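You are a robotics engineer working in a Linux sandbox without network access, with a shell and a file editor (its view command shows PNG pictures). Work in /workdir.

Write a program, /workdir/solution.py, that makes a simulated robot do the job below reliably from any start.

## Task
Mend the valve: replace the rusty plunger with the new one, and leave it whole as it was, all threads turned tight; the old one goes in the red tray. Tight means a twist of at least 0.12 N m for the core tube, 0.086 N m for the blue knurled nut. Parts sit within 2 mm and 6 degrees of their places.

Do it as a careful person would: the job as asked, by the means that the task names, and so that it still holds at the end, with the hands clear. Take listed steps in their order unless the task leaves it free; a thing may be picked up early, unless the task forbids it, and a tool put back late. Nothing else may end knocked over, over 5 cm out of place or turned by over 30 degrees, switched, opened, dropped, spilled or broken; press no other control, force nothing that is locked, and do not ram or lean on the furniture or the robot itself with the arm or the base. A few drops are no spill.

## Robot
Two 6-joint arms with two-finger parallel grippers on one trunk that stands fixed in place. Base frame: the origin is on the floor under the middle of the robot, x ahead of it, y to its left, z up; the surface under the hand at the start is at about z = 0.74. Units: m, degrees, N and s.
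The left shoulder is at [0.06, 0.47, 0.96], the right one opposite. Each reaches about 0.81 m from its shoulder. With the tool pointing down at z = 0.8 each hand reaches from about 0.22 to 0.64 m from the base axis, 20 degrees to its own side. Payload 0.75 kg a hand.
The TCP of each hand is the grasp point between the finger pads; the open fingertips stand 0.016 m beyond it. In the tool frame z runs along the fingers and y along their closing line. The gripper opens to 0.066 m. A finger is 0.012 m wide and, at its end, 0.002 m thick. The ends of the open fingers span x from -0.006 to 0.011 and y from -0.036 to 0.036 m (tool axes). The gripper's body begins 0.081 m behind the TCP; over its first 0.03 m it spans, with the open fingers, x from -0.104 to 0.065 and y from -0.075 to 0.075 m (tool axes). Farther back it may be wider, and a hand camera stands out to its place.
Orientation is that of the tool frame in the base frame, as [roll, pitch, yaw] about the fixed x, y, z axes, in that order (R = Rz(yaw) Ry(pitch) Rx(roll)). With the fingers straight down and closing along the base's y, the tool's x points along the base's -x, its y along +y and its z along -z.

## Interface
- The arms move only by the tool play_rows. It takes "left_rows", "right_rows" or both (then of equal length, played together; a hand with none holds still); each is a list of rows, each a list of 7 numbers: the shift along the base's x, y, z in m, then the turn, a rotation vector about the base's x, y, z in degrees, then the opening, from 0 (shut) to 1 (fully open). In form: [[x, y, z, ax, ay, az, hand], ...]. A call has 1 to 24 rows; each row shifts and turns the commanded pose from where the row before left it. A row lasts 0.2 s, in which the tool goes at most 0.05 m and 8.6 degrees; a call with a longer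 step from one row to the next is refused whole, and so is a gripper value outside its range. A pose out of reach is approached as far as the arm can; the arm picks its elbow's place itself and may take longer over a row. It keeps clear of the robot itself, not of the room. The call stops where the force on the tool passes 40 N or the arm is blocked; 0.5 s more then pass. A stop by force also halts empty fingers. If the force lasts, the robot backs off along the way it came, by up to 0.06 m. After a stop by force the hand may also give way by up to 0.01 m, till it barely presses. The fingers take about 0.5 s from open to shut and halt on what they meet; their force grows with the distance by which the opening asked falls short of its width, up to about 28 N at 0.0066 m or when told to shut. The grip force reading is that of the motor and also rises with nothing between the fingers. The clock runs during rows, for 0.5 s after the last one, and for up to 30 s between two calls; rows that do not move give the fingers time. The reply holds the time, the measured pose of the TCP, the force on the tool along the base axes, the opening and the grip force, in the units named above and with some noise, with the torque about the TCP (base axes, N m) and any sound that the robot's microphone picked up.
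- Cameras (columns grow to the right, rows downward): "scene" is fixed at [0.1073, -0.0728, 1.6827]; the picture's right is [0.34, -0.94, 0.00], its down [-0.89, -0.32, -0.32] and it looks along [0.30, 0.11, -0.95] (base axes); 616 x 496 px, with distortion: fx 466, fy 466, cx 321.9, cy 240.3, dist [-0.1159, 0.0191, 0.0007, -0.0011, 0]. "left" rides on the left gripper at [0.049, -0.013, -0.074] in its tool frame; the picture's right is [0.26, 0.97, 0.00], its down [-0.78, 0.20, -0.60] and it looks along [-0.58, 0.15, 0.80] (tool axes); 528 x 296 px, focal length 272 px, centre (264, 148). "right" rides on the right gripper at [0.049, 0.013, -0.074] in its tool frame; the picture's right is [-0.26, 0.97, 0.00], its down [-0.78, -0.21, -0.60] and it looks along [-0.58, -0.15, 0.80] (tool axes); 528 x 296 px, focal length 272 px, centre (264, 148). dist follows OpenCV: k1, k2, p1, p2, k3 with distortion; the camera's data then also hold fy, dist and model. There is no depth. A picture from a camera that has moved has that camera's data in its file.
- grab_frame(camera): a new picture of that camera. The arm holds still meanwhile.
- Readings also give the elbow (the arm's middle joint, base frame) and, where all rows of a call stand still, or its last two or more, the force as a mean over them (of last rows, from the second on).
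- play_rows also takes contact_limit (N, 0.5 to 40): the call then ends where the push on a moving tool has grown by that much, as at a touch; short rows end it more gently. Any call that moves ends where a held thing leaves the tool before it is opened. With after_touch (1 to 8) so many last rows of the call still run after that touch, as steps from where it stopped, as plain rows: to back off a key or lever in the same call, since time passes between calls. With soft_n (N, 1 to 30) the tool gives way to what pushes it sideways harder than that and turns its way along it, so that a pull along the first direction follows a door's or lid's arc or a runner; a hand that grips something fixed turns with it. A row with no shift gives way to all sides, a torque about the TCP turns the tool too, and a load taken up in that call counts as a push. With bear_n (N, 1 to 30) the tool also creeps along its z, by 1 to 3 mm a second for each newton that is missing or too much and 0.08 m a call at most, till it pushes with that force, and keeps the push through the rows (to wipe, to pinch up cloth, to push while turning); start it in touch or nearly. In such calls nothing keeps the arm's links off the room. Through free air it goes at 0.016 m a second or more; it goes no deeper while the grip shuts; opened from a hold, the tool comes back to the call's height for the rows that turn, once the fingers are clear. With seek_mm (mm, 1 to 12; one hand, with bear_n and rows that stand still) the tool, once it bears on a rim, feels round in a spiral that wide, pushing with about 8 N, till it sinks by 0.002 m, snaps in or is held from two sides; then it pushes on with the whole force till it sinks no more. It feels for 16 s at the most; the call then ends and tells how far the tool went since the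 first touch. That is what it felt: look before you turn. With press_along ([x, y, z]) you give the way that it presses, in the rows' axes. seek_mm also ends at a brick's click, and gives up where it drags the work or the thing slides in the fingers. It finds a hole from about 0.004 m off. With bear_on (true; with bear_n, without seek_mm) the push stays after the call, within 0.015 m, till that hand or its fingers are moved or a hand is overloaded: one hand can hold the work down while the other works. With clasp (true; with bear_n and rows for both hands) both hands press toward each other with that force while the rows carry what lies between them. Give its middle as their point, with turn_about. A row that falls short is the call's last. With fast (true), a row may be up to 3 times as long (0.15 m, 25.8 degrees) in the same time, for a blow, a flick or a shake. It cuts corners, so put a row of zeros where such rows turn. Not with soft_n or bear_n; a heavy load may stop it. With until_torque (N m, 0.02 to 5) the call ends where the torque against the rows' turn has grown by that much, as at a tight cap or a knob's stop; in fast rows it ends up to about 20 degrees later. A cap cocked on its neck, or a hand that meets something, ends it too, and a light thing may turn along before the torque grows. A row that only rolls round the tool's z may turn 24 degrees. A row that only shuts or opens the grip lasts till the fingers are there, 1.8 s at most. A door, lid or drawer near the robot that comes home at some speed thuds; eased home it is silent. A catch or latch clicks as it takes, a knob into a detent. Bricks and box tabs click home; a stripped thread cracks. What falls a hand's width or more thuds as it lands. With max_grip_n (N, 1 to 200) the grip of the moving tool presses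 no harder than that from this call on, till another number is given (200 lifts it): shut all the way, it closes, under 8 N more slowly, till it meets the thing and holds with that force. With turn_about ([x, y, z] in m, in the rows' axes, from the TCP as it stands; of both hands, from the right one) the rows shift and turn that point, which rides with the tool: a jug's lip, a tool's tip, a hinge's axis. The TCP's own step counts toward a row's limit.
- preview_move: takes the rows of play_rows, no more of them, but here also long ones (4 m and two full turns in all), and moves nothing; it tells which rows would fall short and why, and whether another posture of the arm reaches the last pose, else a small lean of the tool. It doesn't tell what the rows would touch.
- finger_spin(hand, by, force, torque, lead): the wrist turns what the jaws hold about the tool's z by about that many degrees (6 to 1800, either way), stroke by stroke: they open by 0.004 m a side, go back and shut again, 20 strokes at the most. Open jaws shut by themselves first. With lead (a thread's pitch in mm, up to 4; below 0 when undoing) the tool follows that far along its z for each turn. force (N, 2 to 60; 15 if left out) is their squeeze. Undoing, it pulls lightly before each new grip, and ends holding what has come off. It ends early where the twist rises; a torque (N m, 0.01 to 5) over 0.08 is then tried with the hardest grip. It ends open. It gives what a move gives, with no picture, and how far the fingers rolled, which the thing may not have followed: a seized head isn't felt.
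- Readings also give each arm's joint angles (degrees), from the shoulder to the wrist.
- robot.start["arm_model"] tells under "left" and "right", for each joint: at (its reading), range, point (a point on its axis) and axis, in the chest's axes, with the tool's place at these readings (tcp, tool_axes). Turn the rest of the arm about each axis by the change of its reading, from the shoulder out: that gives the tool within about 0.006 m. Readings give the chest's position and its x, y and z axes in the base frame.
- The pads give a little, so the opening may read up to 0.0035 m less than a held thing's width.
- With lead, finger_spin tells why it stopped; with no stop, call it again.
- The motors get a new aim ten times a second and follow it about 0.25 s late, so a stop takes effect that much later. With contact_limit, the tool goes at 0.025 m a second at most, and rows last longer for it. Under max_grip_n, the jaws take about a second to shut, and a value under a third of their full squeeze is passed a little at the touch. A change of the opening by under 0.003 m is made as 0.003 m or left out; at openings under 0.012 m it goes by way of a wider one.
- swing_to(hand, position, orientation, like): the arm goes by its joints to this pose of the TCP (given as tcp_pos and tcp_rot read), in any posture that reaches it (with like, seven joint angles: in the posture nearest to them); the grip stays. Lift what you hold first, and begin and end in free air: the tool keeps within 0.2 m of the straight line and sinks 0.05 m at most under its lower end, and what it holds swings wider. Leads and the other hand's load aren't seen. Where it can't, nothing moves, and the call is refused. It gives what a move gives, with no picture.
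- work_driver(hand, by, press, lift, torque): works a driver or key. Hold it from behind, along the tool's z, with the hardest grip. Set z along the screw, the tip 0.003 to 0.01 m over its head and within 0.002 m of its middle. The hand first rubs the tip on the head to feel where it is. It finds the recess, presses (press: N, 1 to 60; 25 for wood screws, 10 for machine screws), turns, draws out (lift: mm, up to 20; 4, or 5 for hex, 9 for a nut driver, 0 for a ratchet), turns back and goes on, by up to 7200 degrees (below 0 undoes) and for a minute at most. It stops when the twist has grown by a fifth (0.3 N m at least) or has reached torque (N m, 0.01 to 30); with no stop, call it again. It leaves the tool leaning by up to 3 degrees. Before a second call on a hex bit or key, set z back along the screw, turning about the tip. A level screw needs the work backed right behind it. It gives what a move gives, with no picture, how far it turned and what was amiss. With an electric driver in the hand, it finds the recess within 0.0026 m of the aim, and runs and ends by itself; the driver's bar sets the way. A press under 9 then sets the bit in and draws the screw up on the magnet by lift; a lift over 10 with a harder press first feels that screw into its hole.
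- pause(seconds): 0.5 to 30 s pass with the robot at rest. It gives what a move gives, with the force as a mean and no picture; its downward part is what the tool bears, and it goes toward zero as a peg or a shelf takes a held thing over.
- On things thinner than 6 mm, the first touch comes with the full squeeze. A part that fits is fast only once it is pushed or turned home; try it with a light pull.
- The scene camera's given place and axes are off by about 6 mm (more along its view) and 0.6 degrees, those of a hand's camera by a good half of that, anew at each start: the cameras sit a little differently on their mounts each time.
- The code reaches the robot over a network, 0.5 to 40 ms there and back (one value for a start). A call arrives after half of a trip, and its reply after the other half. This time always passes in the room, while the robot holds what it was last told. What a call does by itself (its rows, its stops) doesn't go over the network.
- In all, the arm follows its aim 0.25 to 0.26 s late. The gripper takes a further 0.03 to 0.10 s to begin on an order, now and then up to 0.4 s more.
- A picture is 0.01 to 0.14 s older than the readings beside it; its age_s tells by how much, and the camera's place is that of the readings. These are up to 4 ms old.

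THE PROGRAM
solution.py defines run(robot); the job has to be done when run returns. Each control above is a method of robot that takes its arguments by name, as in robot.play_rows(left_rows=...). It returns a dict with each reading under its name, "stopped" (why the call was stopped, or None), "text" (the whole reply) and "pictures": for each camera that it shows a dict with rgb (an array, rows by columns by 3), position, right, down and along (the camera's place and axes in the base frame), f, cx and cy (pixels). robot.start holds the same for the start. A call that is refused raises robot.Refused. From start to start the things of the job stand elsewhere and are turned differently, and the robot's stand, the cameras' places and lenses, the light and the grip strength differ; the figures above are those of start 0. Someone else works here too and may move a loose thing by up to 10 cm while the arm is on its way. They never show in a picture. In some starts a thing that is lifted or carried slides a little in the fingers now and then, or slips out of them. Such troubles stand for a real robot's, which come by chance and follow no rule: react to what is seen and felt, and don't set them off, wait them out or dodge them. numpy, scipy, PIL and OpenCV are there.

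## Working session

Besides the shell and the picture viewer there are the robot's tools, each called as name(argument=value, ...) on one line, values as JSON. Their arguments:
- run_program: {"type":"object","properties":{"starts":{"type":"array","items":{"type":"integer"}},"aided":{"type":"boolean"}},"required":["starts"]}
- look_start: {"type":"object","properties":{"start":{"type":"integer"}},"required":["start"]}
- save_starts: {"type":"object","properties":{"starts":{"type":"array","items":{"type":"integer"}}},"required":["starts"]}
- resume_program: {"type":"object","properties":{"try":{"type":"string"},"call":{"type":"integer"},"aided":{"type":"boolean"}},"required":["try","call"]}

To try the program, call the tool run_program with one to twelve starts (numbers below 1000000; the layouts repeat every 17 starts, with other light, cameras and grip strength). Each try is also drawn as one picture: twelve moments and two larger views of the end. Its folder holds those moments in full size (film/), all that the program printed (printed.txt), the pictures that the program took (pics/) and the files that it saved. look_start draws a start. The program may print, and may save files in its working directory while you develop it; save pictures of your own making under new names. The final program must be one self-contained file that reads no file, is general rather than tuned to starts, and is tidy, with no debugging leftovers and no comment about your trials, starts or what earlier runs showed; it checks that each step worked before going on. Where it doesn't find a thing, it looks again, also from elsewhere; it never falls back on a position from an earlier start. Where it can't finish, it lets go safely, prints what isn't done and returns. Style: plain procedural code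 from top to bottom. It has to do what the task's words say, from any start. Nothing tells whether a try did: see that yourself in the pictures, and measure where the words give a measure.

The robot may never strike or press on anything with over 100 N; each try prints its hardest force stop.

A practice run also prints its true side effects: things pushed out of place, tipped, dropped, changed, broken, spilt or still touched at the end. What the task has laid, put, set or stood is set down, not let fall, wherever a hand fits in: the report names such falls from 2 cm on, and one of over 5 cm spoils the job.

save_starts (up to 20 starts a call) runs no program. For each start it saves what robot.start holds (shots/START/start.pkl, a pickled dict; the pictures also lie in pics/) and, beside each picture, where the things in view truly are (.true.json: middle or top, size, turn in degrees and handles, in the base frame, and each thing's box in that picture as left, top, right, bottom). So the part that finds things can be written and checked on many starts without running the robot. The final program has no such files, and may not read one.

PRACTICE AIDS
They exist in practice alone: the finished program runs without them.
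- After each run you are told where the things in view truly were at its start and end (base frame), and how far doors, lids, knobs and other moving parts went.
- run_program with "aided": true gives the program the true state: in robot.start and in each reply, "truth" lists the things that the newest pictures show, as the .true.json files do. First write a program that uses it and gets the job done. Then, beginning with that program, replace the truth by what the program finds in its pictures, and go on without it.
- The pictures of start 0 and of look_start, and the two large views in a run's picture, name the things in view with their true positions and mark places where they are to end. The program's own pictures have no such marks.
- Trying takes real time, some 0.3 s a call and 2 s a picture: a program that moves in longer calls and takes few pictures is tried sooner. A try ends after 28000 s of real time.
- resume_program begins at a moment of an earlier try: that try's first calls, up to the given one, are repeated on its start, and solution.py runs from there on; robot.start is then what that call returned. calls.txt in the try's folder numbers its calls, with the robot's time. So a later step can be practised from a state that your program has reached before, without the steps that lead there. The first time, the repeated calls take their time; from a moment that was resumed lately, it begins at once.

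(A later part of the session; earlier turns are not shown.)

```bash
cd /workdir && cat src/60_handling.py
```

```text
# ---------------------------------------------------------------- taking and placing

PAD = np.array([3.6, 0, 12.5]) * MM  # the middle of the finger pads near their ends, in the tool's frame
LEANS = [0, 10, -10, 20, -20, 30, -30, 38, -38, 45, -45, 50, -50]  # in degrees
SLIGHT_LEANS = [0, 6, -6]  # enough to help a stretched arm
WOUND = 160 * DEG  # the last joint's angle at either end of a turning stroke


def holding(part, lean):
    """A part's pose in the tool when the fingers take it with a lean against its axis."""
    pad = PAD * [0, 1, 1] if part.thread and not lean else PAD  # a part that is to be turned goes on the tool's axis
    return pose(pad, Y * (np.pi + lean)) @ pose(-Z * (part.tip + 3.5 * MM + 2.5 * MM * abs(np.sin(lean))))


def jaws_for(width):
    return min(width * 1.25 + 9 * MM, FULL_OPENING)


def span(job, part, hold):
    """How wide a part is between the fingers with a hold. The core tube is held by its barrel."""
    return np.ptp(place(hold, part.solids[0].corners if part is job.tube else part.corners)[:, 1])


def all_round(point, turn=np.eye(3)):
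    """Poses at a point with every heading."""
    return [pose(point, Z * yaw) @ pose(turn=turn) for yaw in np.arange(0, 360, 15) * DEG]


def resting(job, part, spots, turn):
    return [grounded(job, part, frame, spot) for spot in spots for frame in all_round(spot, turn)]


def tilt_of(frame):
    return np.degrees(np.arccos(frame[2, 2].clip(-1, 1)))


def plain_leans(frame):
    """The leans with which a part is taken from above and set down again as it is."""
    return LEANS if upright(frame) else [side * (tilt_of(frame) + lean) for lean in LEANS[:7] for side in (1, -1)]


def tipping_leans(frame, changes=(0, -5, 5, -10, 10)):
    """The leans with which a part is taken to be set down a quarter turn nearer upright.

    Near the table, the hand can lean by some 40 degrees toward its block and by 50 toward its camera.
    """
    return [lean + change for change in changes for lean in (tilt_of(frame) - 40, 50 - tilt_of(frame))]


def sides(job, part, frame):
    """The turns of a part in the hand that bring sides of it between the fingers which they can get at."""
    step = 15 if upright(frame) and part is not job.coil else 180
    spins = [pose(turn=Z * spin * DEG) for spin in range(0, 360, step)]
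    if abs(frame[2, 1]) > 0.9:  # it lies on one of its usual sides, so it is taken by its ends
        centre = pose(Z * part.height / 2)
        return [spin @ centre @ pose(turn=np.array([Y, Z, X])) @ inverse(centre) for spin in spins]
    return spins


def crosswise(job, part, frame):
    """The turns of a part in the hand, at right angles to the usual ones, for one that rests alongside something."""
    quarter = pose(Z * (part.tip + 6 * MM), (Z if abs(frame[2, 2]) > 0.9 else X) * np.pi / 2)
    return [quarter @ pose(-Z * part.height / 2) @ side for side in sides(job, part, frame)]


def grip_cost(job, part, hold, frame, wrist=0.0):
    """How awkward it is to take or leave a part at a pose with a hold, the fingertips kept just off the table."""
    tool, points = frame @ inverse(hold), hand_points(jaws_for(span(job, part, hold)))
    too_deep = np.clip(table(job) + 2 * MM - place(tool, points)[:, 2].min(), 0, 4 * MM)
    return awkwardness(job, shifted(tool, Z * too_deep), points, part, wrist)


def best_place(job, part, hold, frames, wrist=0.0, later=()):
    """Of the poses at which a part may be put, the one that best suits its hold and one of some later ones.

    Gives its cost and the pose.
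    """
    def cost_of_retaking(frame):
        return min(min((grip_cost(job, part, other, frame) for other in later), default=0), 7)

    costs = [grip_cost(job, part, hold, frame, wrist) + 0.6 * cost_of_retaking(frame) for frame in frames]
    return min(costs), frames[np.argmin(costs)]


def best_hold(job, part, goals, leans, wrist=0.0, turns=sides):
    """The hold that suits both where a part is and where it is to go: its cost and the hold."""
    frame, others, best = whereabouts(job, part), standing_about(job, part), (np.inf, None)

    def cost_of_taking(hold):
        eye = (shifted(frame @ inverse(hold), Z * 0.03) @ job.arm.mount)[:3, 3]
        unseen = hidden(place(frame, Z * part.height * np.c_[[0.5, 0.75, 1]]), eye, others, 0).mean()
        return grip_cost(job, part, hold, frame) + 2 * unseen * (not part.seated)

    for lean in np.array(leans) * DEG:
        leaning = (0.6 + 2 * abs(np.sin(lean))) * (upright(frame) and lean != 0)
        if leaning < best[0] - 0.3:
            holds = [holding(part, lean) @ side for side in turns(job, part, frame)]
            for cost, hold in sorted(((cost_of_taking(hold), hold) for hold in holds), key=lambda pair: pair[0])[:2]:
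                if cost + leaning < best[0]:
                    cost += leaning + best_place(job, part, hold, goals, wrist)[0]
                    best = (cost, hold) if cost < best[0] else best
    return best


def plain_hold(job, part, spots):
    """The best hold for taking a part to one of some spots, the way up that it is: its cost and the hold."""
    frame = whereabouts(job, part)
    goals = resting(job, part, spots, frame[:3, :3])
    usual = best_hold(job, part, goals, plain_leans(frame))
    if usual[0] < 3 or part is job.tube or part.perched or upright(frame) and part is not job.coil:
        return usual
    return min(usual, best_hold(job, part, goals, plain_leans(frame), turns=crosswise), key=lambda pair: pair[0])


def tipping_hold(job, part, spots):
    """The best hold for tipping a part a step toward upright at one of some spots: its cost and the hold.

    Where several poses of the part look the same, it is given the one that suits best.
    """
    flipped, options = part.pose[2, 2] < -0.9, []
    if flipped and not part.period:
        part.pose = best_place(job, part, holding(part, 140 * DEG), all_round(part.pose[:3, 3], part.pose[:3, :3]))[1]
    goals = resting(job, part, spots, part.rests[1] * DEG * (flipped or abs(part.pose[2, 1]) > 0.9))
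    for frame in either_way(part, part.pose) if part is job.spring else [part.pose]:
        part.pose = frame
        options.append((*best_hold(job, part, goals, tipping_leans(frame)), frame))
    cost, hold, part.pose = min(options, key=lambda option: option[0])
    return cost, hold


def sighted(job, thing, view, reach):
    """The pose in a view of a thing that is to be taken or filled."""
    if thing.seated:
        return seat_of(thing, valve_in(job, view))
    frame = seen_at(job, thing, view, thing.pose, reach)
    if frame is None:
        lose(thing, thing.pose)
        raise Setback(f"the {thing.name} is not where it was")
    thing.pose = thing.last_seen = frame
    return frame


def shut_on(job, part, width):
    """Shut the jaws, and give whether they hold something of a width."""
    set_jaws(job.arm, 0, max_grip_n=part.squeeze)
    set_jaws(job.arm, 0)
    return width - 3.2 * MM < job.arm.opening < width + 1.5 * MM


def lift(job, part, hold, start):
    """Draw a part that the fingers have taken with a hold straight up from where the hand was at the start."""
    arm, seated = job.arm, part.seated
    lose(part, arm.tool @ hold)
    job.held, job.hold = part, shifted(hold, -Y * middle(part, hold)[1])
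    job.width, job.mishaps = arm.opening, 0
    if part.thread:
        part.thread.out = part.thread.length
    if seated:
        draw_up(arm, start, hold[:3, 3], part.entry + 4 * MM)
    else:
        move(arm, shifted(arm.tool, Z * 12 * MM), speed=6 * MM)


def grasp(job, part, hold):
    """Shut the fingers on a part, looking at it on the way down. Gives the hold as it has turned out."""
    arm, frame, width = job.arm, whereabouts(job, part), span(job, part, hold)
    job.snags.append(frame @ inverse(hold))  # until it has worked
    if not part.seated:
        over = vantage(job, aloft(job, frame @ inverse(hold)), middle(part, frame), part)
        frame = sighted(job, part, view_from(job, over), 15)
    travel(job, aloft(job, frame @ inverse(hold)))
    set_jaws(arm, jaws_for(width))
    move(arm, above(job, frame @ inverse(hold), place(frame, part.corners)[:, 2].max() + 10 * MM), still=2)
    frame = sighted(job, part, look(arm), 8)
    tool = above(job, frame @ inverse(hold), place(frame, part.corners)[:, 2].min() + 1.5 * MM)
    tool = in_reach(arm, tool, PAD, FULL_REACH)
    if lower(arm, tool, PAD) > 4 * MM:
        lose(part, frame)
        raise Setback(f"the fingers met something on their way down to the {part.name}")
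    settle(arm, tool, PAD, within=0.8 * MM, height=1.8 * MM, tries=4)
    if not shut_on(job, part, width):
        lose(part, frame)
        raise Setback(f"the fingers missed the {part.name}")
    job.snags.pop()
    actual = inverse(arm.tool) @ frame
    hold = nudged(hold, step_between(hold, actual) * np.eye(6)[4])  # the pads square the part, but for its lean
    return shifted(hold, middle(part, actual) - middle(part, hold))


def take(job, part, hold):
    hold = grasp(job, part, hold)
    lift(job, part, hold, job.arm.tool)


def check_hold(job, view):
    """Find how the held part sits in the fingers now: it may have slid or swivelled between the pads."""
    part, spread = job.held, [1.2 * MM, 0.3 * MM, 1.2 * MM, 0.2 * DEG, 1.0 * DEG, 0.1 * DEG]
    local = SimpleNamespace(**{**vars(view), "camera": job.arm.mount, "blockers": moved(fingers(view.opening), pose())})
    if part is job.spring:
        local.image, local.maps = filled_red(view.image), None
    down = -view.tool[2, :3]

    def merit(score, hold):
        change = step_between(job.hold, hold)
        slide = middle(part, hold) - middle(part, job.hold)
        return score - 0.3 * np.linalg.norm(change[3:]) - 5 * np.linalg.norm(slide) - 10 * np.linalg.norm(
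            np.cross(slide, down))

    swivelled = [pose(PAD + down * slide, Y * turn) @ pose(-PAD) @ job.hold
                 for turn in np.arange(-40, 41, 8) * DEG for slide in np.arange(-4, 17, 4) * MM]
    guesses = sorted(search(local, part.solids, swivelled, 6), key=lambda guess: -merit(*guess))[:4]
    fits = [fit([local], part.solids, shifted(guess, -Y * middle(part, guess)[1]), spread)
            for guess in [job.hold] + [guess for _, guess in guesses]]
    found = max(fits, key=lambda found: merit(found.score, found.pose))
    if found.score > 0.22:
        job.hold = found.pose
    return found.score > 0.22


def hover(job, frame):
    """Carry the held part to where the camera sees a pose meant for it, and look how it is held. Gives the view."""
    view = view_from(job, vantage(job, aloft(job, frame @ inverse(job.hold)), middle(job.held, frame)))
    check_hold(job, view)
    return view


def release(job):
    """Open the fingers and take them up clear of the part."""
    arm = job.arm
    let_go(arm, jaws_for(arm.opening))
    job.held = None
    move(arm, shifted(arm.tool, Z * 0.02), speed=7 * MM)


def put_down(job, frame):
    """Lower the held part to a pose until it rests there, let go, and see that it has stayed."""
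    arm, part = job.arm, job.held
    tool = frame @ inverse(job.hold)
    travel(job, shifted(tool, Z * 0.028))
    gap = lower(arm, shifted(tool, -Z * 7 * MM), job.hold[:3, 3], careful=12 * MM, press=3.5)
    if gap > 15 * MM:
        job.snags.append(tool)
        raise Setback(f"the {part.name} met something on its way down")
    part.pose = grounded(job, part, arm.tool @ job.hold, middle(part, arm.tool @ job.hold))
    release(job)
    move(arm, above(job, arm.tool, place(part.pose, part.corners)[:, 2].max() + 10 * MM), still=2)
    sighted(job, part, look(arm), 8)


def is_clear(job, frame):
    """Carry the held part over a pose, and look whether the table round it is bare."""
    view = view_for(job, None, hover(job, frame))
    disc = silhouette(view, moved([prism(polygon(56), 0, 1)], pose([*middle(job.held, frame)[:2], table(job)])))
    return unexplained(job, view)[0][disc].sum() < 0.08 * disc.sum()


def placings(job, spots, for_good=False):
    """Poses for the held part at some spots, as near upright as its hold allows and handy to take again; best first."""
    part, choices = job.held, [(np.inf, None)]
    for order, rest in enumerate(part.rests):
        turn = pose(turn=rest * DEG)
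        if upright(turn):
            later = [holding(part, 0) @ pose(turn=Z * np.arctan2(*job.hold[1, :2]) * (part is not job.coil))]
        else:
            later = [holding(part, lean * DEG) @ side for lean in tipping_leans(turn, [0])
                     for side in sides(job, part, turn)]
        for rank, spot in enumerate(spots if choices[0][0] > 4 * order else []):
            cost, frame = best_place(job, part, job.hold, resting(job, part, [spot], rest * DEG),
                                     later=[] if for_good else later)
            choices.append((cost + 0.15 * rank + 4 * order, frame))
        choices.sort(key=lambda choice: choice[0])
    return [frame for cost, frame in choices if cost < choices[0][0] + 2.5]


def park(job):
    """Set the held part down on a free spot."""
    frames = placings(job, free_spots(job))
    put_down(job, next((frame for frame in frames if is_clear(job, frame)), frames[0]))


def shift(job, part):
    """Move a part that is awkward to take to a free spot, or a neighbour that hems it in.

    A part that isn't upright is tipped a step toward that, if there is room.
    """
    spots = free_spots(job)
    cost, hold = (np.inf, None) if upright(part.pose) else tipping_hold(job, part, spots)
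    if cost > 4.5:
        cost, hold = plain_hold(job, part, spots[:3])
    if cost > 4.5:
        neighbours = [other for other in (job.nut, job.coil, job.tube, job.spring, job.new)
                      if other.pose is not None and not other.seated
                      and 0 < np.linalg.norm(middle(other, other.pose) - middle(part, part.pose)) < 0.06]
        options = [(cost, hold, part)] + [(*plain_hold(job, other, spots[:3]), other) for other in neighbours]
        cost, hold, part = min(options, key=lambda option: option[0])
    if cost > 20:
        lose(part, None)
        raise Setback(f"the hand can't get at the {part.name}")
    take(job, part, hold)
    park(job)
    if not examine(job, part, middle(part, part.pose)):
        lose(part, part.pose)
        raise Setback(f"the {part.name} hasn't stayed where it was put")


def fetch(job, part, goals, leans, wrist=0.0):
    """Pick a part up with a hold that suits its goal, shifting it first where that needs it."""
    for shifts in range(5):
        if upright(whereabouts(job, part)):
            cost, hold = best_hold(job, part, goals, leans, wrist)
            if part.seated or grip_cost(job, part, hold, part.pose) < 2.2 or shifts and cost < 6:
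                return take(job, part, hold)
        shift(job, part)
    raise Setback(f"the {part.name} can't be taken the right way")


def seats_for(job, part):
    """The poses that a part may have in the valve."""
    seat = job.valve @ part.seat
    return [seat] if part is job.coil else all_round(seat[:3, 3])


def askew(job):
    """Whether the held part has slid too far out of the hold that it was taken with to be fitted."""
    part, tilt = job.held, np.arccos(-job.hold[2, 2])
    if part.thread:
        return tilt > 5 * DEG or abs(middle(part, job.hold)[0]) > 2.5 * MM
    return tilt > 12 * DEG


def insert(job):
    """Lower the held part into the valve as far as it goes without turning."""
    arm, part = job.arm, job.held
    frame = best_place(job, part, job.hold, seats_for(job, part), WOUND if part.thread else 0)[1]
    seen = check_hold(job, view_from(job, aloft(job, frame @ inverse(job.hold))))
    for aside in [0 * X] + [level(angle) * 1.3 * MM for angle in np.array([0, 180, 90, 270]) * DEG]:
        over = shifted(frame @ inverse(job.hold), Z * (part.entry + 9 * MM))
        move(arm, in_reach(arm, over, reach=FULL_REACH), still=2)
        view = look(arm)
        if not (check_hold(job, view) or seen) or askew(job):
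            raise Setback(f"the {part.name} has slid in the fingers")
        there = shifted(valve_in(job, view) @ inverse(job.valve) @ frame, aside)
        bottom = job.hold[:3, 3]
        gap = lower(arm, in_reach(arm, there @ inverse(job.hold), bottom, FULL_REACH), bottom,
                    careful=part.entry + 2 * MM, guided=part.guided, press=5)
        if gap < part.slack:
            job.held, part.seated, part.spin = None, True, heading((inverse(job.valve @ part.seat) @ frame)[:3, 0])
            return
        draw_up(arm, arm.tool, bottom, part.entry + 4 * MM - gap)
    raise Setback(f"the {part.name} doesn't go in")


def square_coil(job):
    """Turn the coil on the tube to face the way it did at first."""
    coil, seat = job.coil, job.valve @ job.coil.seat
    hold = grasp(job, coil, best_hold(job, coil, [seat], [0])[1])
    there = job.arm.tool @ hold @ pose(turn=-Z * coil.spin)
    settle(job.arm, there @ inverse(hold), within=2 * MM, height=2 * MM, tries=3)
    nudge(job.arm, job.arm.aim + wrist_swing(job.arm, there @ inverse(hold), PAD, sideways=False))
    release(job)
```

```bash
cd /workdir && cat src/50_finding.py
```

```text
# ---------------------------------------------------------------- finding things

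ON_FLOOR = [4 * MM, 4 * MM, 0.6 * MM, 0.3 * DEG, 0.3 * DEG, 12 * DEG]
PERCHED = [4 * MM] * 3 + [12 * DEG] * 3
IN_VALVE = [0.4 * MM, 0.4 * MM, 1.5 * MM, 0.5 * DEG, 0.5 * DEG, 5 * DEG]


def unexplained(job, view):
    """The pixels that show neither the table, the valve's plate, the tray nor anything known; and the known ones."""
    colour = colours(view)
    red, blue, _ = np.moveaxis(colour[..., :3] - job.table_colour, 2, 0)
    known = silhouette(view, [solid for solid in view.blockers if not solid.backdrop], 3)
    known |= silhouette(view, view.fingers, 6)
    backdrops = silhouette(view, [solid for solid in view.blockers if solid.backdrop]).astype(np.uint8)
    known |= cv2.morphologyEx(backdrops, cv2.MORPH_GRADIENT, np.ones((7, 7))) > 0
    plain = table_like(job, colour) & (abs(colour[..., 3]) < 0.11)
    plain = np.where(backdrops, (red > 0.3) & (blue > -0.25 * red), plain)
    plain = np.where(silhouette(view, moved(PLATE, job.valve)), blue > 0.1, plain)
    return ~plain & ~known, known


def sifted(job, thing, view):
    """The view for finding a loose thing, with its pixels that are known, unexplained, and of those like the thing."""
    view.odd, view.known = unexplained(job, view_for(job, thing, view))
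    coloured = thing.colour(*np.moveaxis(colours(view)[..., :3] - job.table_colour, 2, 0))
    view.alike = view.odd & coloured
    if thing.perched:  # against the valve, its colour is all there is to go by
        rusty = moved(PLUNGER, seat_of(job.old, job.valve)) if job.old.seated else []
        view.odd, view.known, view.alike = np.zeros_like(coloured), silhouette(view, view.fingers + rusty, 6), coloured
        valve_view(job, view, thing)
    elif thing is job.new:
        view.glint = np.where(view.known, 0.5, view.alike)
    return view


def grounded(job, thing, turn, point):
    """The pose in which a thing, turned so, rests with its middle over a point."""
    floor = table(job) if thing.seat is None else floor_under(job, point)
    return shifted(turn, np.r_[(point - middle(thing, turn))[:2], floor - place(turn, thing.corners)[:, 2].min()])


def attitudes(thing):
    """For each way in which a thing can rest, its poses with all headings that look different."""
    rests = [pose(turn=rest * DEG) for rest in thing.rests]
    periods = [max(thing.period, 0.1) if abs(rest[2, 2]) > 0.9 else 2 * np.pi for rest in rests]
    return [[pose(turn=Z * yaw) @ rest for yaw in np.arange(0, period, 15 * DEG)]
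            for rest, period in zip(rests, periods)]


def either_way(thing, frame):
    """The pose and, if the thing lies, the pose with its ends the other way round."""
    turned = pose(middle(thing, frame), Z * np.pi) @ pose(-middle(thing, frame)) @ frame
    return [frame] if abs(frame[2, 2]) > 0.9 else [frame, turned]


def stands_out(thing, frame, views, strictness=1.0):
    """How well a thing's outline at a pose is filled with its colour and set off from what is round it (up to 1)."""
    solids, sums = moved(thing.solids, frame), np.zeros(4)
    for view in views:
        inside = silhouette(view, solids) & ~view.known
        ring = silhouette(view, solids, 9) & ~silhouette(view, solids, 4) & ~view.known
        sums += [view.alike[inside].sum(), inside.sum(), view.odd[ring].sum(), ring.sum()]
    return sums[0] / (sums[1] + 60) - strictness * sums[2] / (sums[3] + 1)


def colour_spots(job, thing, view):
    """Where patches of a thing's colour and about its size lie, also ones that run into the clutter round about."""
    size, points = np.sort(np.ptp(thing.corners, axis=0)), []
    pixels = np.moveaxis(np.indices(view.alike.shape)[::-1], 0, 2)
    over_table = at_cells(job, spread_from(job.bare), on_plane(view, pixels, table(job))) > 2 * CELL
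    for area, pixel in patches(view.alike, 7) + patches(view.alike & over_table, 7):
        point = on_plane(view, pixel, table(job) + size[0] / 2)
        scale = pixel_scale(view, point)
        if (0.08 < area / scale ** 2 / size[1] / size[2] < 2.2 and scale > 600 and on_bench(job, thing, point)
                and all(np.linalg.norm(point - other) > size[2] / 4 for other in points)):
            points.append(point)
    return points


def on_bench(job, thing, point):
    """Whether a thing with its middle at a point would be on the bare table, or at its edge."""
    return at_cells(job, spread_from(~job.bare), point) < np.ptp(thing.corners, axis=0).max() / 2 + 0.015


def rest_near(job, thing, views, view, turns, point):
    """The best fit to the views of a thing that rests near a point, in one of some turns, as one view suggests."""
    reach = int((np.ptp(thing.corners, axis=0).max() / 3 + 0.01) * pixel_scale(view, point))
    frame = match(view, thing.solids, [grounded(job, thing, turn, point) for turn in turns], reach, ON_FLOOR).pose
    centre = middle(thing, frame)
    height = middle(thing, grounded(job, thing, frame, centre))[2]
    frame = shifted(frame, on_plane(view, project(view, centre), height) - centre)
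    found = max((fit(views, thing.solids, guess, ON_FLOOR, 3) for guess in either_way(thing, frame)),
                key=lambda found: found.score)
    found.merit = found.score * stands_out(thing, found.pose, views)
    if thing is job.nut and found.pose[2, 2] < -0.9:  # only a faint ring tells its underside from its top
        found.merit *= 1.15
    return found


def leads(job, thing, views, hints=()):
    """Poses at which the views seem to show a thing, the likeliest first. Hints are points to be tried in any case."""
    views, distinct = [sifted(job, thing, view) for view in views], []
    fits = [rest_near(job, thing, views, view, turns, point) for view in views
            for point in [*colour_spots(job, thing, view), *hints] for turns in attitudes(thing)]
    for found in sorted(fits, key=lambda found: -found.merit):
        centre = middle(thing, found.pose)
        if (on_bench(job, thing, centre) and distance_to(standing_about(job, thing), centre) > 3 * MM
                and all(np.linalg.norm(centre - middle(thing, other.pose)) > 0.03 for other in distinct)):
            distinct.append(found)
    return distinct


def seen_at(job, thing, view, frame, reach):
    """The pose of a thing if the view shows it within some pixels of where it is expected, else None."""
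    view = sifted(job, thing, view)
    fits = [match(view, thing.solids, [frame], pixels, ON_FLOOR) for pixels in (2, reach)]
    for found in fits:  # from close by, the hand's shadow lies round it
        found.merit = found.score * stands_out(thing, found.pose, [view], 0.4)
    found = max(fits, key=lambda found: found.merit)
    return found.pose if convincing(found, 0.26) else None


def convincing(found, least):
    return found.score > least and found.merit > least / 3


def examine(job, thing, point):
    """Look closely at a point from several sides. Gives whether the thing is there."""
    views = [view_from(job, tool) for tool in viewpoints(job, point, 0.19, 3)]
    for found in leads(job, thing, views, [point])[:1]:
        if convincing(found, 0.39):
            thing.pose = thing.last_seen = found.pose
            return True
    return False


def recognise(job, thing, views):
    """Follow up the likeliest leads of some views. Gives whether the thing was found."""
    return any(lead.merit > 0.06 and examine(job, thing, middle(thing, lead.pose))
               for lead in leads(job, thing, views)[:2])


def hunt(job, thing):
    """Search for a thing where it was last seen, round the valve and on it, then farther out.

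    Gives whether it was found.
    """
    def found_round(points):
        return any(recognise(job, thing, [view_from(job, tool) for tool in viewpoints(job, point, 0.3, 4)])
                   for point in points)

    centre, handled = job.valve[:3, 3], thing.seat is not None and thing.last_seen is not None
    last = centre if thing.last_seen is None else np.r_[thing.last_seen[:2, 3], table(job)]
    ring = [centre + level(angle) * 0.22 for angle in np.arange(0, 360, 60) * DEG]
    return (found_round([last, centre] if np.linalg.norm(last - centre) > 0.02 else [centre])
            or handled and (in_valve(job, thing, 0.5) or on_valve(job, thing))
            or thing is job.spring and under_tube(job)
            or found_round(point for point in ring if at_cells(job, job.bare, point)))


def under_tube(job):
    """Move the core tube, in which the spring may have come along, and look whether the spring is left behind."""
    frame = job.tube.pose
    if frame is not None:
        shift(job, job.tube)
    return frame is not None and examine(job, job.spring, frame[:3, 3] + Z * 8 * MM)


def valve_model(job):
    """The valve with the coil and nut if they are on it, without the coil's connector."""
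    parts = ((job.coil, COIL[:1]), (job.nut, NUT if job.nut.thread.out < 0.5 * MM else []))
    return BODY + [solid for part, solids in parts if part.seated for solid in stacked(solids, seat_of(part, pose()))]


def valve_view(job, view, but=None):
    """The view, with all that may hide the valve as its blockers, but one thing."""
    blockers = view_for(job, but, view).blockers
    view.blockers = view.fingers + blockers[len(view.fingers) + len(BODY):]
    return view


def valve_in(job, view):
    """The valve's pose as this view shows it, which takes out what is left of the arm's errors hereabouts."""
    found = fit([valve_view(job, view)], valve_model(job), job.valve, [1.5 * MM] * 2 + [0.4 * MM] + [0.15 * DEG] * 3)
    return found.pose if found.score > 0.4 else job.valve


def match_seated(job, part, view, valve):
    """Fit a part at its seat, turned any way, and note how it is turned. Gives the fit's score."""
    seat = seat_of(part, valve)
    guesses = [seat @ pose(turn=Z * spin) for spin in np.arange(0, max(part.period, 0.1), 6 * DEG)]
    found = match(view_for(job, part, view), part.solids, guesses, 1, IN_VALVE)
    if part is job.coil:  # its four sides look much alike, so a quarter turn has to show plainly
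        unturned = match(view, COIL, guesses[:7] + guesses[-7:], 1, IN_VALVE)
        found = unturned if unturned.score > found.score - 0.07 else found
    score = found.score * (np.linalg.norm(found.pose[:3, 3] - seat[:3, 3]) < 3 * MM)
    if score > 0.42:
        part.spin = heading((inverse(valve @ part.seat) @ found.pose)[:3, 0])
    return score


def in_valve(job, part, least):
    """Look whether a part sits in the valve. Short of a plain yes, it takes the least mean score from three sides."""
    scores = []
    for tool in viewpoints(job, middle(part, seat_of(part, job.valve)), 0.16, 3, part):
        view = view_from(job, tool)
        scores.append(match_seated(job, part, view, valve_in(job, view)))
        if scores[-1] > 0.62:
            break
    part.seated = bool(scores) and (scores[-1] > 0.62 or np.mean(scores) > least)
    return part.seated


def perch(part, views, top):
    """The pose, level or aslant, at which the views seem to show a part near the valve's top."""
    turns = [pose(turn=Z * yaw * DEG) @ pose(turn=Y * tilt * DEG)
             for tilt in (15, 40, 68, 90, 112) for yaw in range(0, 360, 15)]
    guesses = search_jointly(views, part.solids, [shifted(turn, top - middle(part, turn)) for turn in turns],
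                             box_points((-26, 26), (-26, 26), (-4, 22), spacing=1.5))
    fits = [fit(views, part.solids, guess, PERCHED) for _, guess in guesses[:10]]
    for found in fits:
        found.merit = found.score * stands_out(part, found.pose, views)
    return max(fits, key=lambda found: found.merit + found.score)


def on_valve(job, part):
    """Look whether a part has come to rest on top of the valve."""
    top = job.valve[:3, 3] + Z * (121 if job.coil.seated else 69) * MM
    part.perched = True
    views = [sifted(job, part, view_from(job, tool)) for tool in viewpoints(job, top, 0.18, 3)]
    found = perch(part, views, top) if views else None
    part.perched = found is not None and convincing(found, 0.45)
    if part.perched:
        part.pose = part.last_seen = found.pose
    return part.perched


def lose(thing, frame):
    thing.pose, thing.seated, thing.perched, thing.fitted, thing.last_seen = None, False, False, False, frame


def confirm(job, part):
    if not in_valve(job, part, 0.4):
        lose(part, seat_of(part, job.valve))
        raise Setback(f"the {part.name} isn't in its place")


def locate(job, thing):
    """Find a thing whose place isn't known. A part that was last seen over the valve may have dropped back in."""
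    if whereabouts(job, thing) is None:
        over_valve = thing.last_seen is not None and within(job.valve, thing.last_seen[:3, 3], [40, 40])
        if not (thing.seat is not None and over_valve and in_valve(job, thing, 0.5) or hunt(job, thing)):
            raise Setback(f"the {thing.name} is nowhere to be seen")


# ---------------------------------------------------------------- the first look round

def spot_valve(job, view):
    """The best fit of the valve to the brass-coloured patches of a view, or None."""
    red, blue, light = np.moveaxis(colours(view)[..., :3], 2, 0)
    fits = []
    for _, pixel in patches((red - blue > 0.35) & (red < 0.4) & (blue < -0.2) & (light > np.log(60)), 7)[:4]:
        there = on_plane(view, pixel, TABLE + 0.04) - Z * 0.04
        guesses = [pose(there, Z * yaw) for yaw in np.arange(0, 180, 10) * DEG]
        fits.append(match(view, valve_model(job), guesses, 22, [0.02] * 3 + [0.08] * 3))
    return max((found for found in fits if found.count > 100), key=lambda found: found.score, default=None)


def study_valve(job, guess):
    """Look at the valve from all round, and calibrate the arm on it. Gives the views, or None if it isn't there."""
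    arm, views, sightings = job.arm, [], []
    job.valve = pose([*guess[:2, 3], TABLE], Z * heading(guess[:3, 0]))
    for yaw, distance in ((0, 0.33), (0, 0.25), (60, 0.21), (110, 0.2), (-55, 0.19), (-105, 0.2), (5, 0.17)):
        centre = job.valve[:3, 3] + Z * 0.06
        views.append(view_from(job, eyeing(arm, centre, outward(job, centre) + yaw * DEG, distance)))
        guesses = [job.valve @ pose(turn=Z * turn * DEG) for turn in (-4, 0, 4)]
        found = match(views[-1], valve_model(job), guesses, 40, [0.01] * 3 + [0.06] * 3, False)
        if found.score > 0.46 and found.count > 150:
            sightings.append(sighting(views[-1], found))
            job.valve = calibrate(arm, sightings, job.valve)
        elif len(views) - len(sightings) > min(len(sightings), 2):
            return None
    find_mount(arm, views)
    job.valve = calibrate(arm, sightings, job.valve)
    return [placed(arm, view) for view in views]


def find_valve(job):
    """Scan the table from high up till the valve is found. Gives views of it."""
    arm = job.arm
    for bearing, radius in ((-45, 0.36), (-20, 0.36), (-70, 0.36), (-35, 0.28), (-55, 0.45), (5, 0.33)):
        move(arm, pointing([*(arm.points[1] + level(bearing * DEG) * radius)[:2], TABLE + 0.32], bearing * DEG))
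        view = look(arm)
        if arm.fingers_mount is None:
            find_mount(arm, [view])
        found = spot_valve(job, placed(arm, view))
        if arm.fingers_mount is not None and found is not None and found.score > 0.42:
            views = study_valve(job, found.pose)
            if views is not None:
                return views
    raise Setback("the valve is nowhere to be seen")


def survey(job):
    """Find the valve, the way its coil faces, the free table and the things on it."""
    views = find_valve(job)
    seats = [pose(job.coil.seat[:3, 3], Z * quarter * np.pi / 2) for quarter in range(4)]
    views = [view_for(job, job.coil, view) for view in views]
    job.coil.seat = max(seats, key=lambda seat: fit(views, COIL, job.valve @ seat, [0.5 * MM] * 3 + [DEG] * 3).score)
    centre = job.valve[:3, 3] + Z * 0.22
    views += [view_from(job, in_reach(job.arm, pointing(centre, outward(job, centre) + yaw)))
              for yaw in np.arange(-150, 151, 60) * DEG]
    map_table(job, views)
    for thing in (job.tray, job.holder):
        for found in leads(job, thing, views)[:1]:
            if found.merit > 0.25:
                thing.pose = thing.last_seen = found.pose
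    map_table(job, views)
    locate(job, job.tray)
    if not recognise(job, job.new, views):
        locate(job, job.new)
    map_table(job, views)
```

```bash
cd /workdir && cat src/15_models.py src/40_bench.py
```

```text
# ---------------------------------------------------------------- the parts, each with its origin under its axis

def port(side):
    frame = pose([0, 0, 30.5 * MM], Y * side * np.pi / 2)
    return [prism(polygon(26, 6), 25, 38, frame, rims=[0]), prism(polygon(30, 6), 38, 54, frame),
            prism(polygon(22), 54, 60, frame)]


def backdrop(solids):
    """Mark solids as ones that other things may rest on and show against."""
    for solid in solids:
        solid.backdrop = True
    return solids


def tray():
    """The tray's outlines, which are solid only in its floor, and its four walls."""
    outlines = [prism(rectangle(100, 76, 10), 0, 24), prism(rectangle(94, 70, 7), 23.8, 24, rims=[1])]
    for outline in outlines:
        outline.planes = prism(rectangle(98, 74, 10), 0, 4).planes
    walls = [rectangle(2.5, 62) + [side * 48.5, 0] for side in (1, -1)]
    walls += [rectangle(86, 2.5) + [0, side * 36.5] for side in (1, -1)]
    return backdrop(outlines + [hull(prism(wall, 0, 23.5).corners) for wall in walls])


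PLATE = backdrop([prism(rectangle(140, 80), 0, 7.5)])
BODY = ([prism(rectangle(50, 46, 6), 8, 62, bore=27.5)] + PLATE + port(1) + port(-1)
        + [prism(polygon(8.5), 8, 10.7, pose([x * MM, y * MM, 0]), rims=[1]) for x in (-59, 59) for y in (-29, 29)])
NUT = [prism(polygon(28), 2.4, 12.2), prism(polygon(26.5), 12.2, 13.1, bore=10.3, rims=[1]),
       prism(polygon(19.9), 0, 2.4, bore=11.3, rims=[0])]
COIL = [prism(rectangle(38.5, 38.5, 7), 0, 39, bore=19),  # its body,
        prism(rectangle(24, 23) + [0, 20], 19.2, 19.3, pose(turn=X * np.pi / 2), rims=[1]),  # label,
        prism(rectangle(7, 26) + [22.5, 0], 7.5, 34),  # connector
        hull(prism(rectangle(2.5, 16) + [27.25, 0], 14, 28).corners)]  # and pins, as far as they stop a finger
TUBE = [prism(polygon(17.6), 18, 56), prism(polygon(9.8), 56, 66.7, rims=[1]), prism(polygon(36, 6), 7, 18),
        prism(polygon(26), 0, 6.8, rims=[0])]
SPRING = [prism(polygon(12.1), 0, 16, bore=9.2)]
PLUNGER = [prism(polygon(13.5), 11.4, 37.7), prism(polygon(8.6), 37.8, 44.6, rims=[1]), prism(polygon(13.5), 0, 11.4)]
TRAY = tray()
HOLDER = [prism(rectangle(48, 48), 0, 4), prism(polygon(27), 4, 19, bore=14.5)]
PLATFORM = hull([[x, y, z] for x in (-0.2, 0.185) for y in (-0.62, 0.62) for z in (0.78, 0.85)])  # the arms' own base


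def stacked(solids, frame):
    """The solids of a part as they sit at a pose in another part's frame."""
    return [prism(s.outline / MM, *(s.ends / MM), frame @ s.frame, s.bore, s.rims) for s in solids]


def finger(side, opening, shape=(3.6, 5.0, 0.35, 0.095, 0.2, 0.45, 0.0)):
    """One finger in the tool's frame, with the three edges of its outline round the tip."""
    middle, half, far_x, far_y, near_x, near_y, thick = shape
    flip, out = np.array([1, side, 1]) * MM, np.array([0, opening / 2 / MM, 0])
    far, near = np.array([middle - half, 0, 16]), np.array([middle + half, thick, 16])
    up_far, up_near = np.array([-far_x, far_y, -1]), np.array([near_x, near_y, -1])
    solid = hull((np.array([far, near, near + [0, 0.5, 0], far + 75 * up_far, far + 75 * up_far + [0, 22, 0],
                            near + 75 * up_near, near + 75 * up_near * [1, 0.2, 1]]) + out) * flip)
    lines = [(far + 3 * up_far, far + 36 * up_far, 18), (near + 2 * up_near, near + 24 * up_near, 18),
             (0.8 * far + 0.2 * near, 0.2 * far + 0.8 * near, 8)]
    solid.wires = (np.concatenate([(np.linspace(a, b, n) + out) * flip for a, b, n in lines]),
                   np.concatenate([np.tile(unit((b - a) * flip), (n, 1)) for a, b, n in lines]))
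    return solid


# ---------------------------------------------------------------- what is known of the bench

CELL = 5 * MM


def new_thing(name, solids, colour, **more):
    """A loose thing.

    `colour` tells its pixels by their redness, blueness and lightness against the table's. `period` is the turn about
    its axis after which it looks the same again, and `rests` are the turns, in degrees, with which it can lie still.
    """
    corners = np.concatenate([solid.corners for solid in solids] + [np.zeros((1, 3))])
    thing = SimpleNamespace(name=name, solids=solids, colour=colour, corners=corners, height=corners[:, 2].max(),
                            period=0, rests=[0 * X], seat=None, seated=False, perched=False, pose=None,
                            last_seen=None)
    vars(thing).update(more)
    return thing


def new_part(name, solids, colour, seat, entry, guided, slack, tip, **more):
    """A part of the valve.

    In mm: the height of its seat; how far above that it first meets the valve, from where a bore guides it, and from
    where it finds its own way; and how high up the fingertips take it.
    """
    usual = dict(seat=pose(Z * seat * MM), entry=entry * MM, guided=guided * MM, slack=slack * MM, tip=tip * MM,
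                 rests=[0 * X, 90 * Y], squeeze=200, thread=None, spin=0.0, seated=True, fitted=False)
    return new_thing(name, solids, colour, **{**usual, **more})


def new_thread(length, width, tip, twist):
    """In mm: its length, and the width and height of the grip that turns it. The twist to reach, in N m."""
    return SimpleNamespace(length=length * MM, width=width * MM, tip=tip * MM, twist=twist, out=0.0, idle=[0.08])


def new_job(robot):
    def reddish(red, blue, light):
        return (red > 0.18) & (blue < 0)

    def steel(red, blue, light):
        return (red < 0.22) & (abs(blue) < 0.2)

    job = SimpleNamespace(
        arm=new_arm(robot, "left"), valve=None,
        held=None, hold=None,  # the part in the fingers, and its pose in the tool's frame
        width=0.0, mishaps=0,  # the opening with which it was lifted, and the setbacks since
        snags=[],  # poses at which the hand has failed
        nut=new_part("nut", NUT, lambda red, blue, light: blue > 0.1, 113.5, 10.5, 0, 11.3, 3,
                     rests=[0 * X, 90 * Y, 180 * Y], thread=new_thread(9, 28, 3.3, 0.14)),
        coil=new_part("coil", COIL, lambda red, blue, light: light < -0.4, 74, 50, 35, 16, 9,
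                      period=360 * DEG, rests=[0 * X, -90 * Y, 180 * Y, 90 * X, -90 * X]),
        tube=new_part("core tube", TUBE, lambda red, blue, light: blue < 0.15, 56, 41, 21, 10, 28,
                      period=60 * DEG, rests=[0 * X, 103.6 * Y], thread=new_thread(4.3, 36, 9, 0.3)),
        spring=new_part("spring", SPRING, reddish, 80, 8, 4, 4, 4.5, squeeze=10),
        old=new_part("rusty plunger", PLUNGER, reddish, 42, 16, 10, 7, 24),
        new=new_part("new plunger", PLUNGER, steel, 42, 16, 10, 7, 24, seated=False,
                     rests=[0 * X, 90 * Y, 180 * Y]),
        tray=new_thing("red tray", TRAY, lambda red, blue, light: red > 0.3, period=180 * DEG),
        holder=new_thing("plunger holder", HOLDER, steel, period=90 * DEG))
    job.things = [job.nut, job.coil, job.tube, job.spring, job.old, job.new, job.tray, job.holder]
    return job


def table(job):
    return job.valve[2, 3]


def middle(thing, frame):
    return place(frame, Z * thing.height / 2)


def upright(frame):
    return frame[2, 2] > 0.94


def outward(job, point):
    """The heading from the shoulder to a point."""
    return heading(point - job.arm.points[1])


def seat_of(thing, valve):
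    """Where a part sits in a valve, as far as it is turned and screwed on."""
    out = np.clip(thing.thread.out, 0, thing.thread.length) if thing.thread else 0
    return valve @ thing.seat @ pose(Z * out, Z * thing.spin)


def whereabouts(job, thing):
    return seat_of(thing, job.valve) if thing.seated else thing.pose


def standing_about(job, but=None):
    """The solids of the valve's body and of all things that rest at known places, but one."""
    solids = moved(BODY, job.valve)
    for thing in job.things:
        if thing is not but and whereabouts(job, thing) is not None:
            solids += moved(thing.solids, whereabouts(job, thing))
    return solids


def view_for(job, thing, view):
    """The view, with all that may hide the thing as its blockers."""
    view.blockers, view.glint = view.fingers + standing_about(job, thing), None
    if job.held is not None and job.held is not thing:
        view.blockers += moved(job.held.solids, view.tool @ job.hold)
    return view


def distance_to(solids, points):
    """At least how far points are from the nearest of some solids; inside one, below zero."""
    return np.min([(points @ solid.planes[:, :3].T + solid.planes[:, 3]).max(-1) for solid in solids], axis=0)


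def within(frame, point, half_size):
    """Whether a point is over a rectangle, in mm, round a thing's middle."""
    return frame is not None and np.all(abs(place(inverse(frame), point)[:2]) < np.array(half_size) * MM)


def floor_under(job, point):
    """The height of what a thing would rest on there: the valve's plate, the tray, the holder or the table."""
    if within(job.valve, point, [70, 40]):
        return table(job) + 7.5 * MM
    return table(job) + 4 * MM * (within(job.tray.pose, point, [47, 35]) or within(job.holder.pose, point, [24, 24]))


def table_like(job, colour):
    """Where colours are the table's; in shadow it is darker and greener."""
    red, blue, light = np.moveaxis(colour[..., :3] - job.table_colour, -1, 0)
    return (red < 0.04) & (red > -0.3) & (abs(blue) < 0.06) & (light > -0.9)


def map_table(job, views):
    """Work out from the views which cells round the valve are bare table."""
    steps = np.arange(-0.45, 0.45, CELL)
    job.cells = job.valve[:3, 3] + np.stack(np.meshgrid(steps, steps, [0], indexing="ij"), -1)[:, :, 0]
    near = np.linalg.norm(job.cells - job.valve[:3, 3], axis=2) < 0.15
    seen, shown = [], []
    for view in views:
        pixels = project(view, job.cells)
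        covered = silhouette(view, view_for(job, None, view).blockers, 3).astype(np.float32)
        seen.append(in_picture(view, pixels) & (sample(covered, pixels) == 0))
        shown.append(sample(colours(view), pixels))
    seen, shown = np.array(seen), np.array(shown)
    job.table_colour = np.median(shown[seen & near], axis=0)[:3]
    bare = (seen & table_like(job, shown)).sum(0) > 0.35 * seen.sum(0)
    bare |= distance_to(standing_about(job), job.cells + Z * 4 * MM) < 10 * MM
    labels = cv2.connectedComponents(cv2.morphologyEx(bare.astype(np.uint8), cv2.MORPH_OPEN, np.ones((7, 7))))[1]
    job.bare = labels == np.bincount(labels[near & (labels > 0)]).argmax()
    clutter = ~job.bare & (job.cells[..., 0] > PLATFORM.corners[:, 0].max() + 0.03)
    job.into_clutter = spread_from(clutter) - spread_from(~clutter)


def spread_from(mask):
    """How far each cell of a mask is from its edge."""
    return cv2.distanceTransform(mask.astype(np.uint8), cv2.DIST_L2, 5) * CELL


def at_cells(job, values, points):
    index = np.round((points[..., :2] - job.cells[0, 0, :2]) / CELL).astype(int).clip(0, len(values) - 1)
    return values[index[..., 0], index[..., 1]]


def box_points(*spans, spacing=13):
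    """Points throughout a box. Its spans and their spacing are in mm."""
    steps = [np.linspace(low, high, int(np.ceil((high - low) / spacing)) + 1) for low, high in spans]
    return np.stack(np.meshgrid(*steps), -1).reshape(-1, 3) * MM


FINGER = np.concatenate([box_points((max(-1.4 - 0.35 * up, -24), min(8.6 + 0.25 * up, 28)), (0, min(2 + 0.4 * up, 25)),
                                    (16 - up, 16 - up)) for up in (0, 6, 14, 24, 34, 44, 54, 65, 77)])
GRIPPER = np.r_[box_points((-24, 28), (-76, 76), (-99, -73)),  # the fingers' rail
                box_points((-105, -40), (-25, 25), (-131, -92)),  # the block behind it
                box_points((40, 65), (-24, 0), (-92, -72)),  # the camera
                [[*corner * MM, z * MM] for corner in polygon(90, 12) for z in range(-230, -140, 20)]]  # the wrist


def hand_points(opening):
    """Points of the fingers, the gripper's body and the wrist, in the tool's frame."""
    left = FINGER + Y * opening / 2
    return np.r_[left, left * [1, -1, 1], GRIPPER]


def crowding(job, tool, local, but=None):
    """How badly points of the hand lack room at a pose: 0 with ample room, 1 where one touches something.

    Whatever isn't bare table is taken as a hill that rises steeply from its edge.
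    """
    points, wanted = place(tool, local), 4 * MM + 0.18 * (16 * MM - local[:, 2]).clip(0, 0.1)
    height = points[:, 2] - table(job)
    hill = np.maximum(np.maximum(height - 0.02, 0) / 2.5 - at_cells(job, job.into_clutter, points), height - 0.3)
    room = np.minimum(distance_to(standing_about(job, but) + [PLATFORM], points), hill)
    return max(np.max(1 - np.minimum(room, 2 * height) / wanted), 0)


def awkwardness(job, tool, local, but=None, wrist=0.0):
    """The cost of a pose of the hand; over 4 it is out of the question. `wrist` is the last joint's preferred angle."""
    arm = job.arm
    joints, miss = posture(arm, tool)
    to_limits = np.minimum(joints - arm.limits[:, 0], arm.limits[:, 1] - joints)[[0, 1, 3, 4, 5]].min()
    snags = sum(np.linalg.norm(step_between(snag, tool) * np.repeat([1, 0.04], 3)) < 0.015 for snag in job.snags)
    strain = 20 * max(10 * DEG - to_limits, 0) + 8 * max(30 * DEG - joints[4], abs(joints[3]) - 110 * DEG, 0)
    return (7 * crowding(job, tool, local, but) ** 2 + 200 * (max(stretch(arm, tool) - REACH, 0) + miss) + 3 * snags
            + strain + 0.3 * abs(joints[5] - wrist))


def free_spots(job):
    """Places on the table with room for a part and the hand, the best first and well apart."""
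    from_valve = np.linalg.norm(job.cells - job.valve[:3, 3], axis=2)
    from_shoulder = np.linalg.norm((job.cells - job.arm.points[1])[..., :2], axis=2)
    room = np.min([spread_from(job.bare) - 0.01, distance_to(standing_about(job), job.cells + Z * 4 * MM) - 0.01,
                   from_valve - 0.085, job.cells[..., 0] - PLATFORM.corners[:, 0].max() - 0.04,
                   0.6 - from_shoulder, from_shoulder - 0.22], axis=0)
    merit = (np.minimum(room, 0.05) + 0.3 * np.minimum(spread_from(job.bare), 0.1) - 0.1 * from_valve
             - 0.15 * np.maximum(from_shoulder - 0.48, 0))
    spots = []
    for _ in range(6):
        spots.append(job.cells[np.unravel_index(merit.argmax(), merit.shape)])
        merit[np.linalg.norm(job.cells - spots[-1], axis=2) < 0.05] = -1
    return spots


# ---------------------------------------------------------------- getting about

def load_points(job):
    """Points on the outside of the hand and of what it holds."""
    if job.held is None:
        return hand_points(FULL_OPENING)
    return np.r_[hand_points(job.arm.opening), place(job.hold, job.held.corners)]


def above(job, tool, height):
    """The pose, raised if need be till the hand and its load are at a height."""
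    return shifted(tool, Z * max(height - place(tool, load_points(job))[:, 2].min(), 0))


def aloft(job, tool):
    """The pose, raised till the hand and its load pass over everything."""
    tops = [solid.corners[:, 2].max() for solid in standing_about(job)]
    return above(job, tool, max(table(job) + 0.07, *tops) + 0.018)


def travel(job, tool):
    """Go up, across and down to a pose."""
    for stop in (aloft(job, job.arm.tool), aloft(job, tool), tool):
        if np.linalg.norm(step_between(job.arm.tool, stop)) > 3 * MM:
            move(job.arm, stop)


def view_from(job, tool):
    """A view from a pose, with empty fingers wide open."""
    if job.held is None and job.arm.grip < 1:
        travel(job, aloft(job, job.arm.tool))
        set_jaws(job.arm, FULL_OPENING)
    travel(job, tool)
    return look(job.arm)


def viewpoints(job, point, distance, count, but=None):
    """Poses with room for the hand from which the camera sees a point, from well different sides."""
    arm, yaws = job.arm, np.arange(-150, 151, 30) * DEG
    tools = [eyeing(arm, point, outward(job, point) + yaw, distance) for yaw in yaws]
    costs = np.array([awkwardness(job, tool, load_points(job)) + 2 * hidden(
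        point[None], (tool @ arm.mount)[:3, 3], standing_about(job, but), 0)[0] for tool in tools])
    chosen = []
    while len(chosen) < count and costs.min() < 4:
        chosen.append(costs.argmin())
        costs += 1.5 * np.exp(-(wrapped(yaws - yaws[chosen[-1]]) / (60 * DEG)) ** 2)
        costs[chosen[-1]] = np.inf
    return [tools[k] for k in sorted(chosen)]


def vantage(job, tool, point, but=None):
    """A pose from which the camera sees a point: the given one, drawn back a little if need be, or else another."""
    for back in (0, 0.03, 0.06):
        drawn = in_reach(job.arm, shifted(tool, level(heading(tool[:3, 0])) * back), reach=FULL_REACH)
        camera = drawn @ job.arm.mount
        _, down, along = place(inverse(camera), point)
        if down > -0.47 * along and not hidden(point[None], camera[:3, 3], standing_about(job, but), 0)[0]:
            return drawn
    return (viewpoints(job, point, 0.2, 1, but) + [tool])[0]
```

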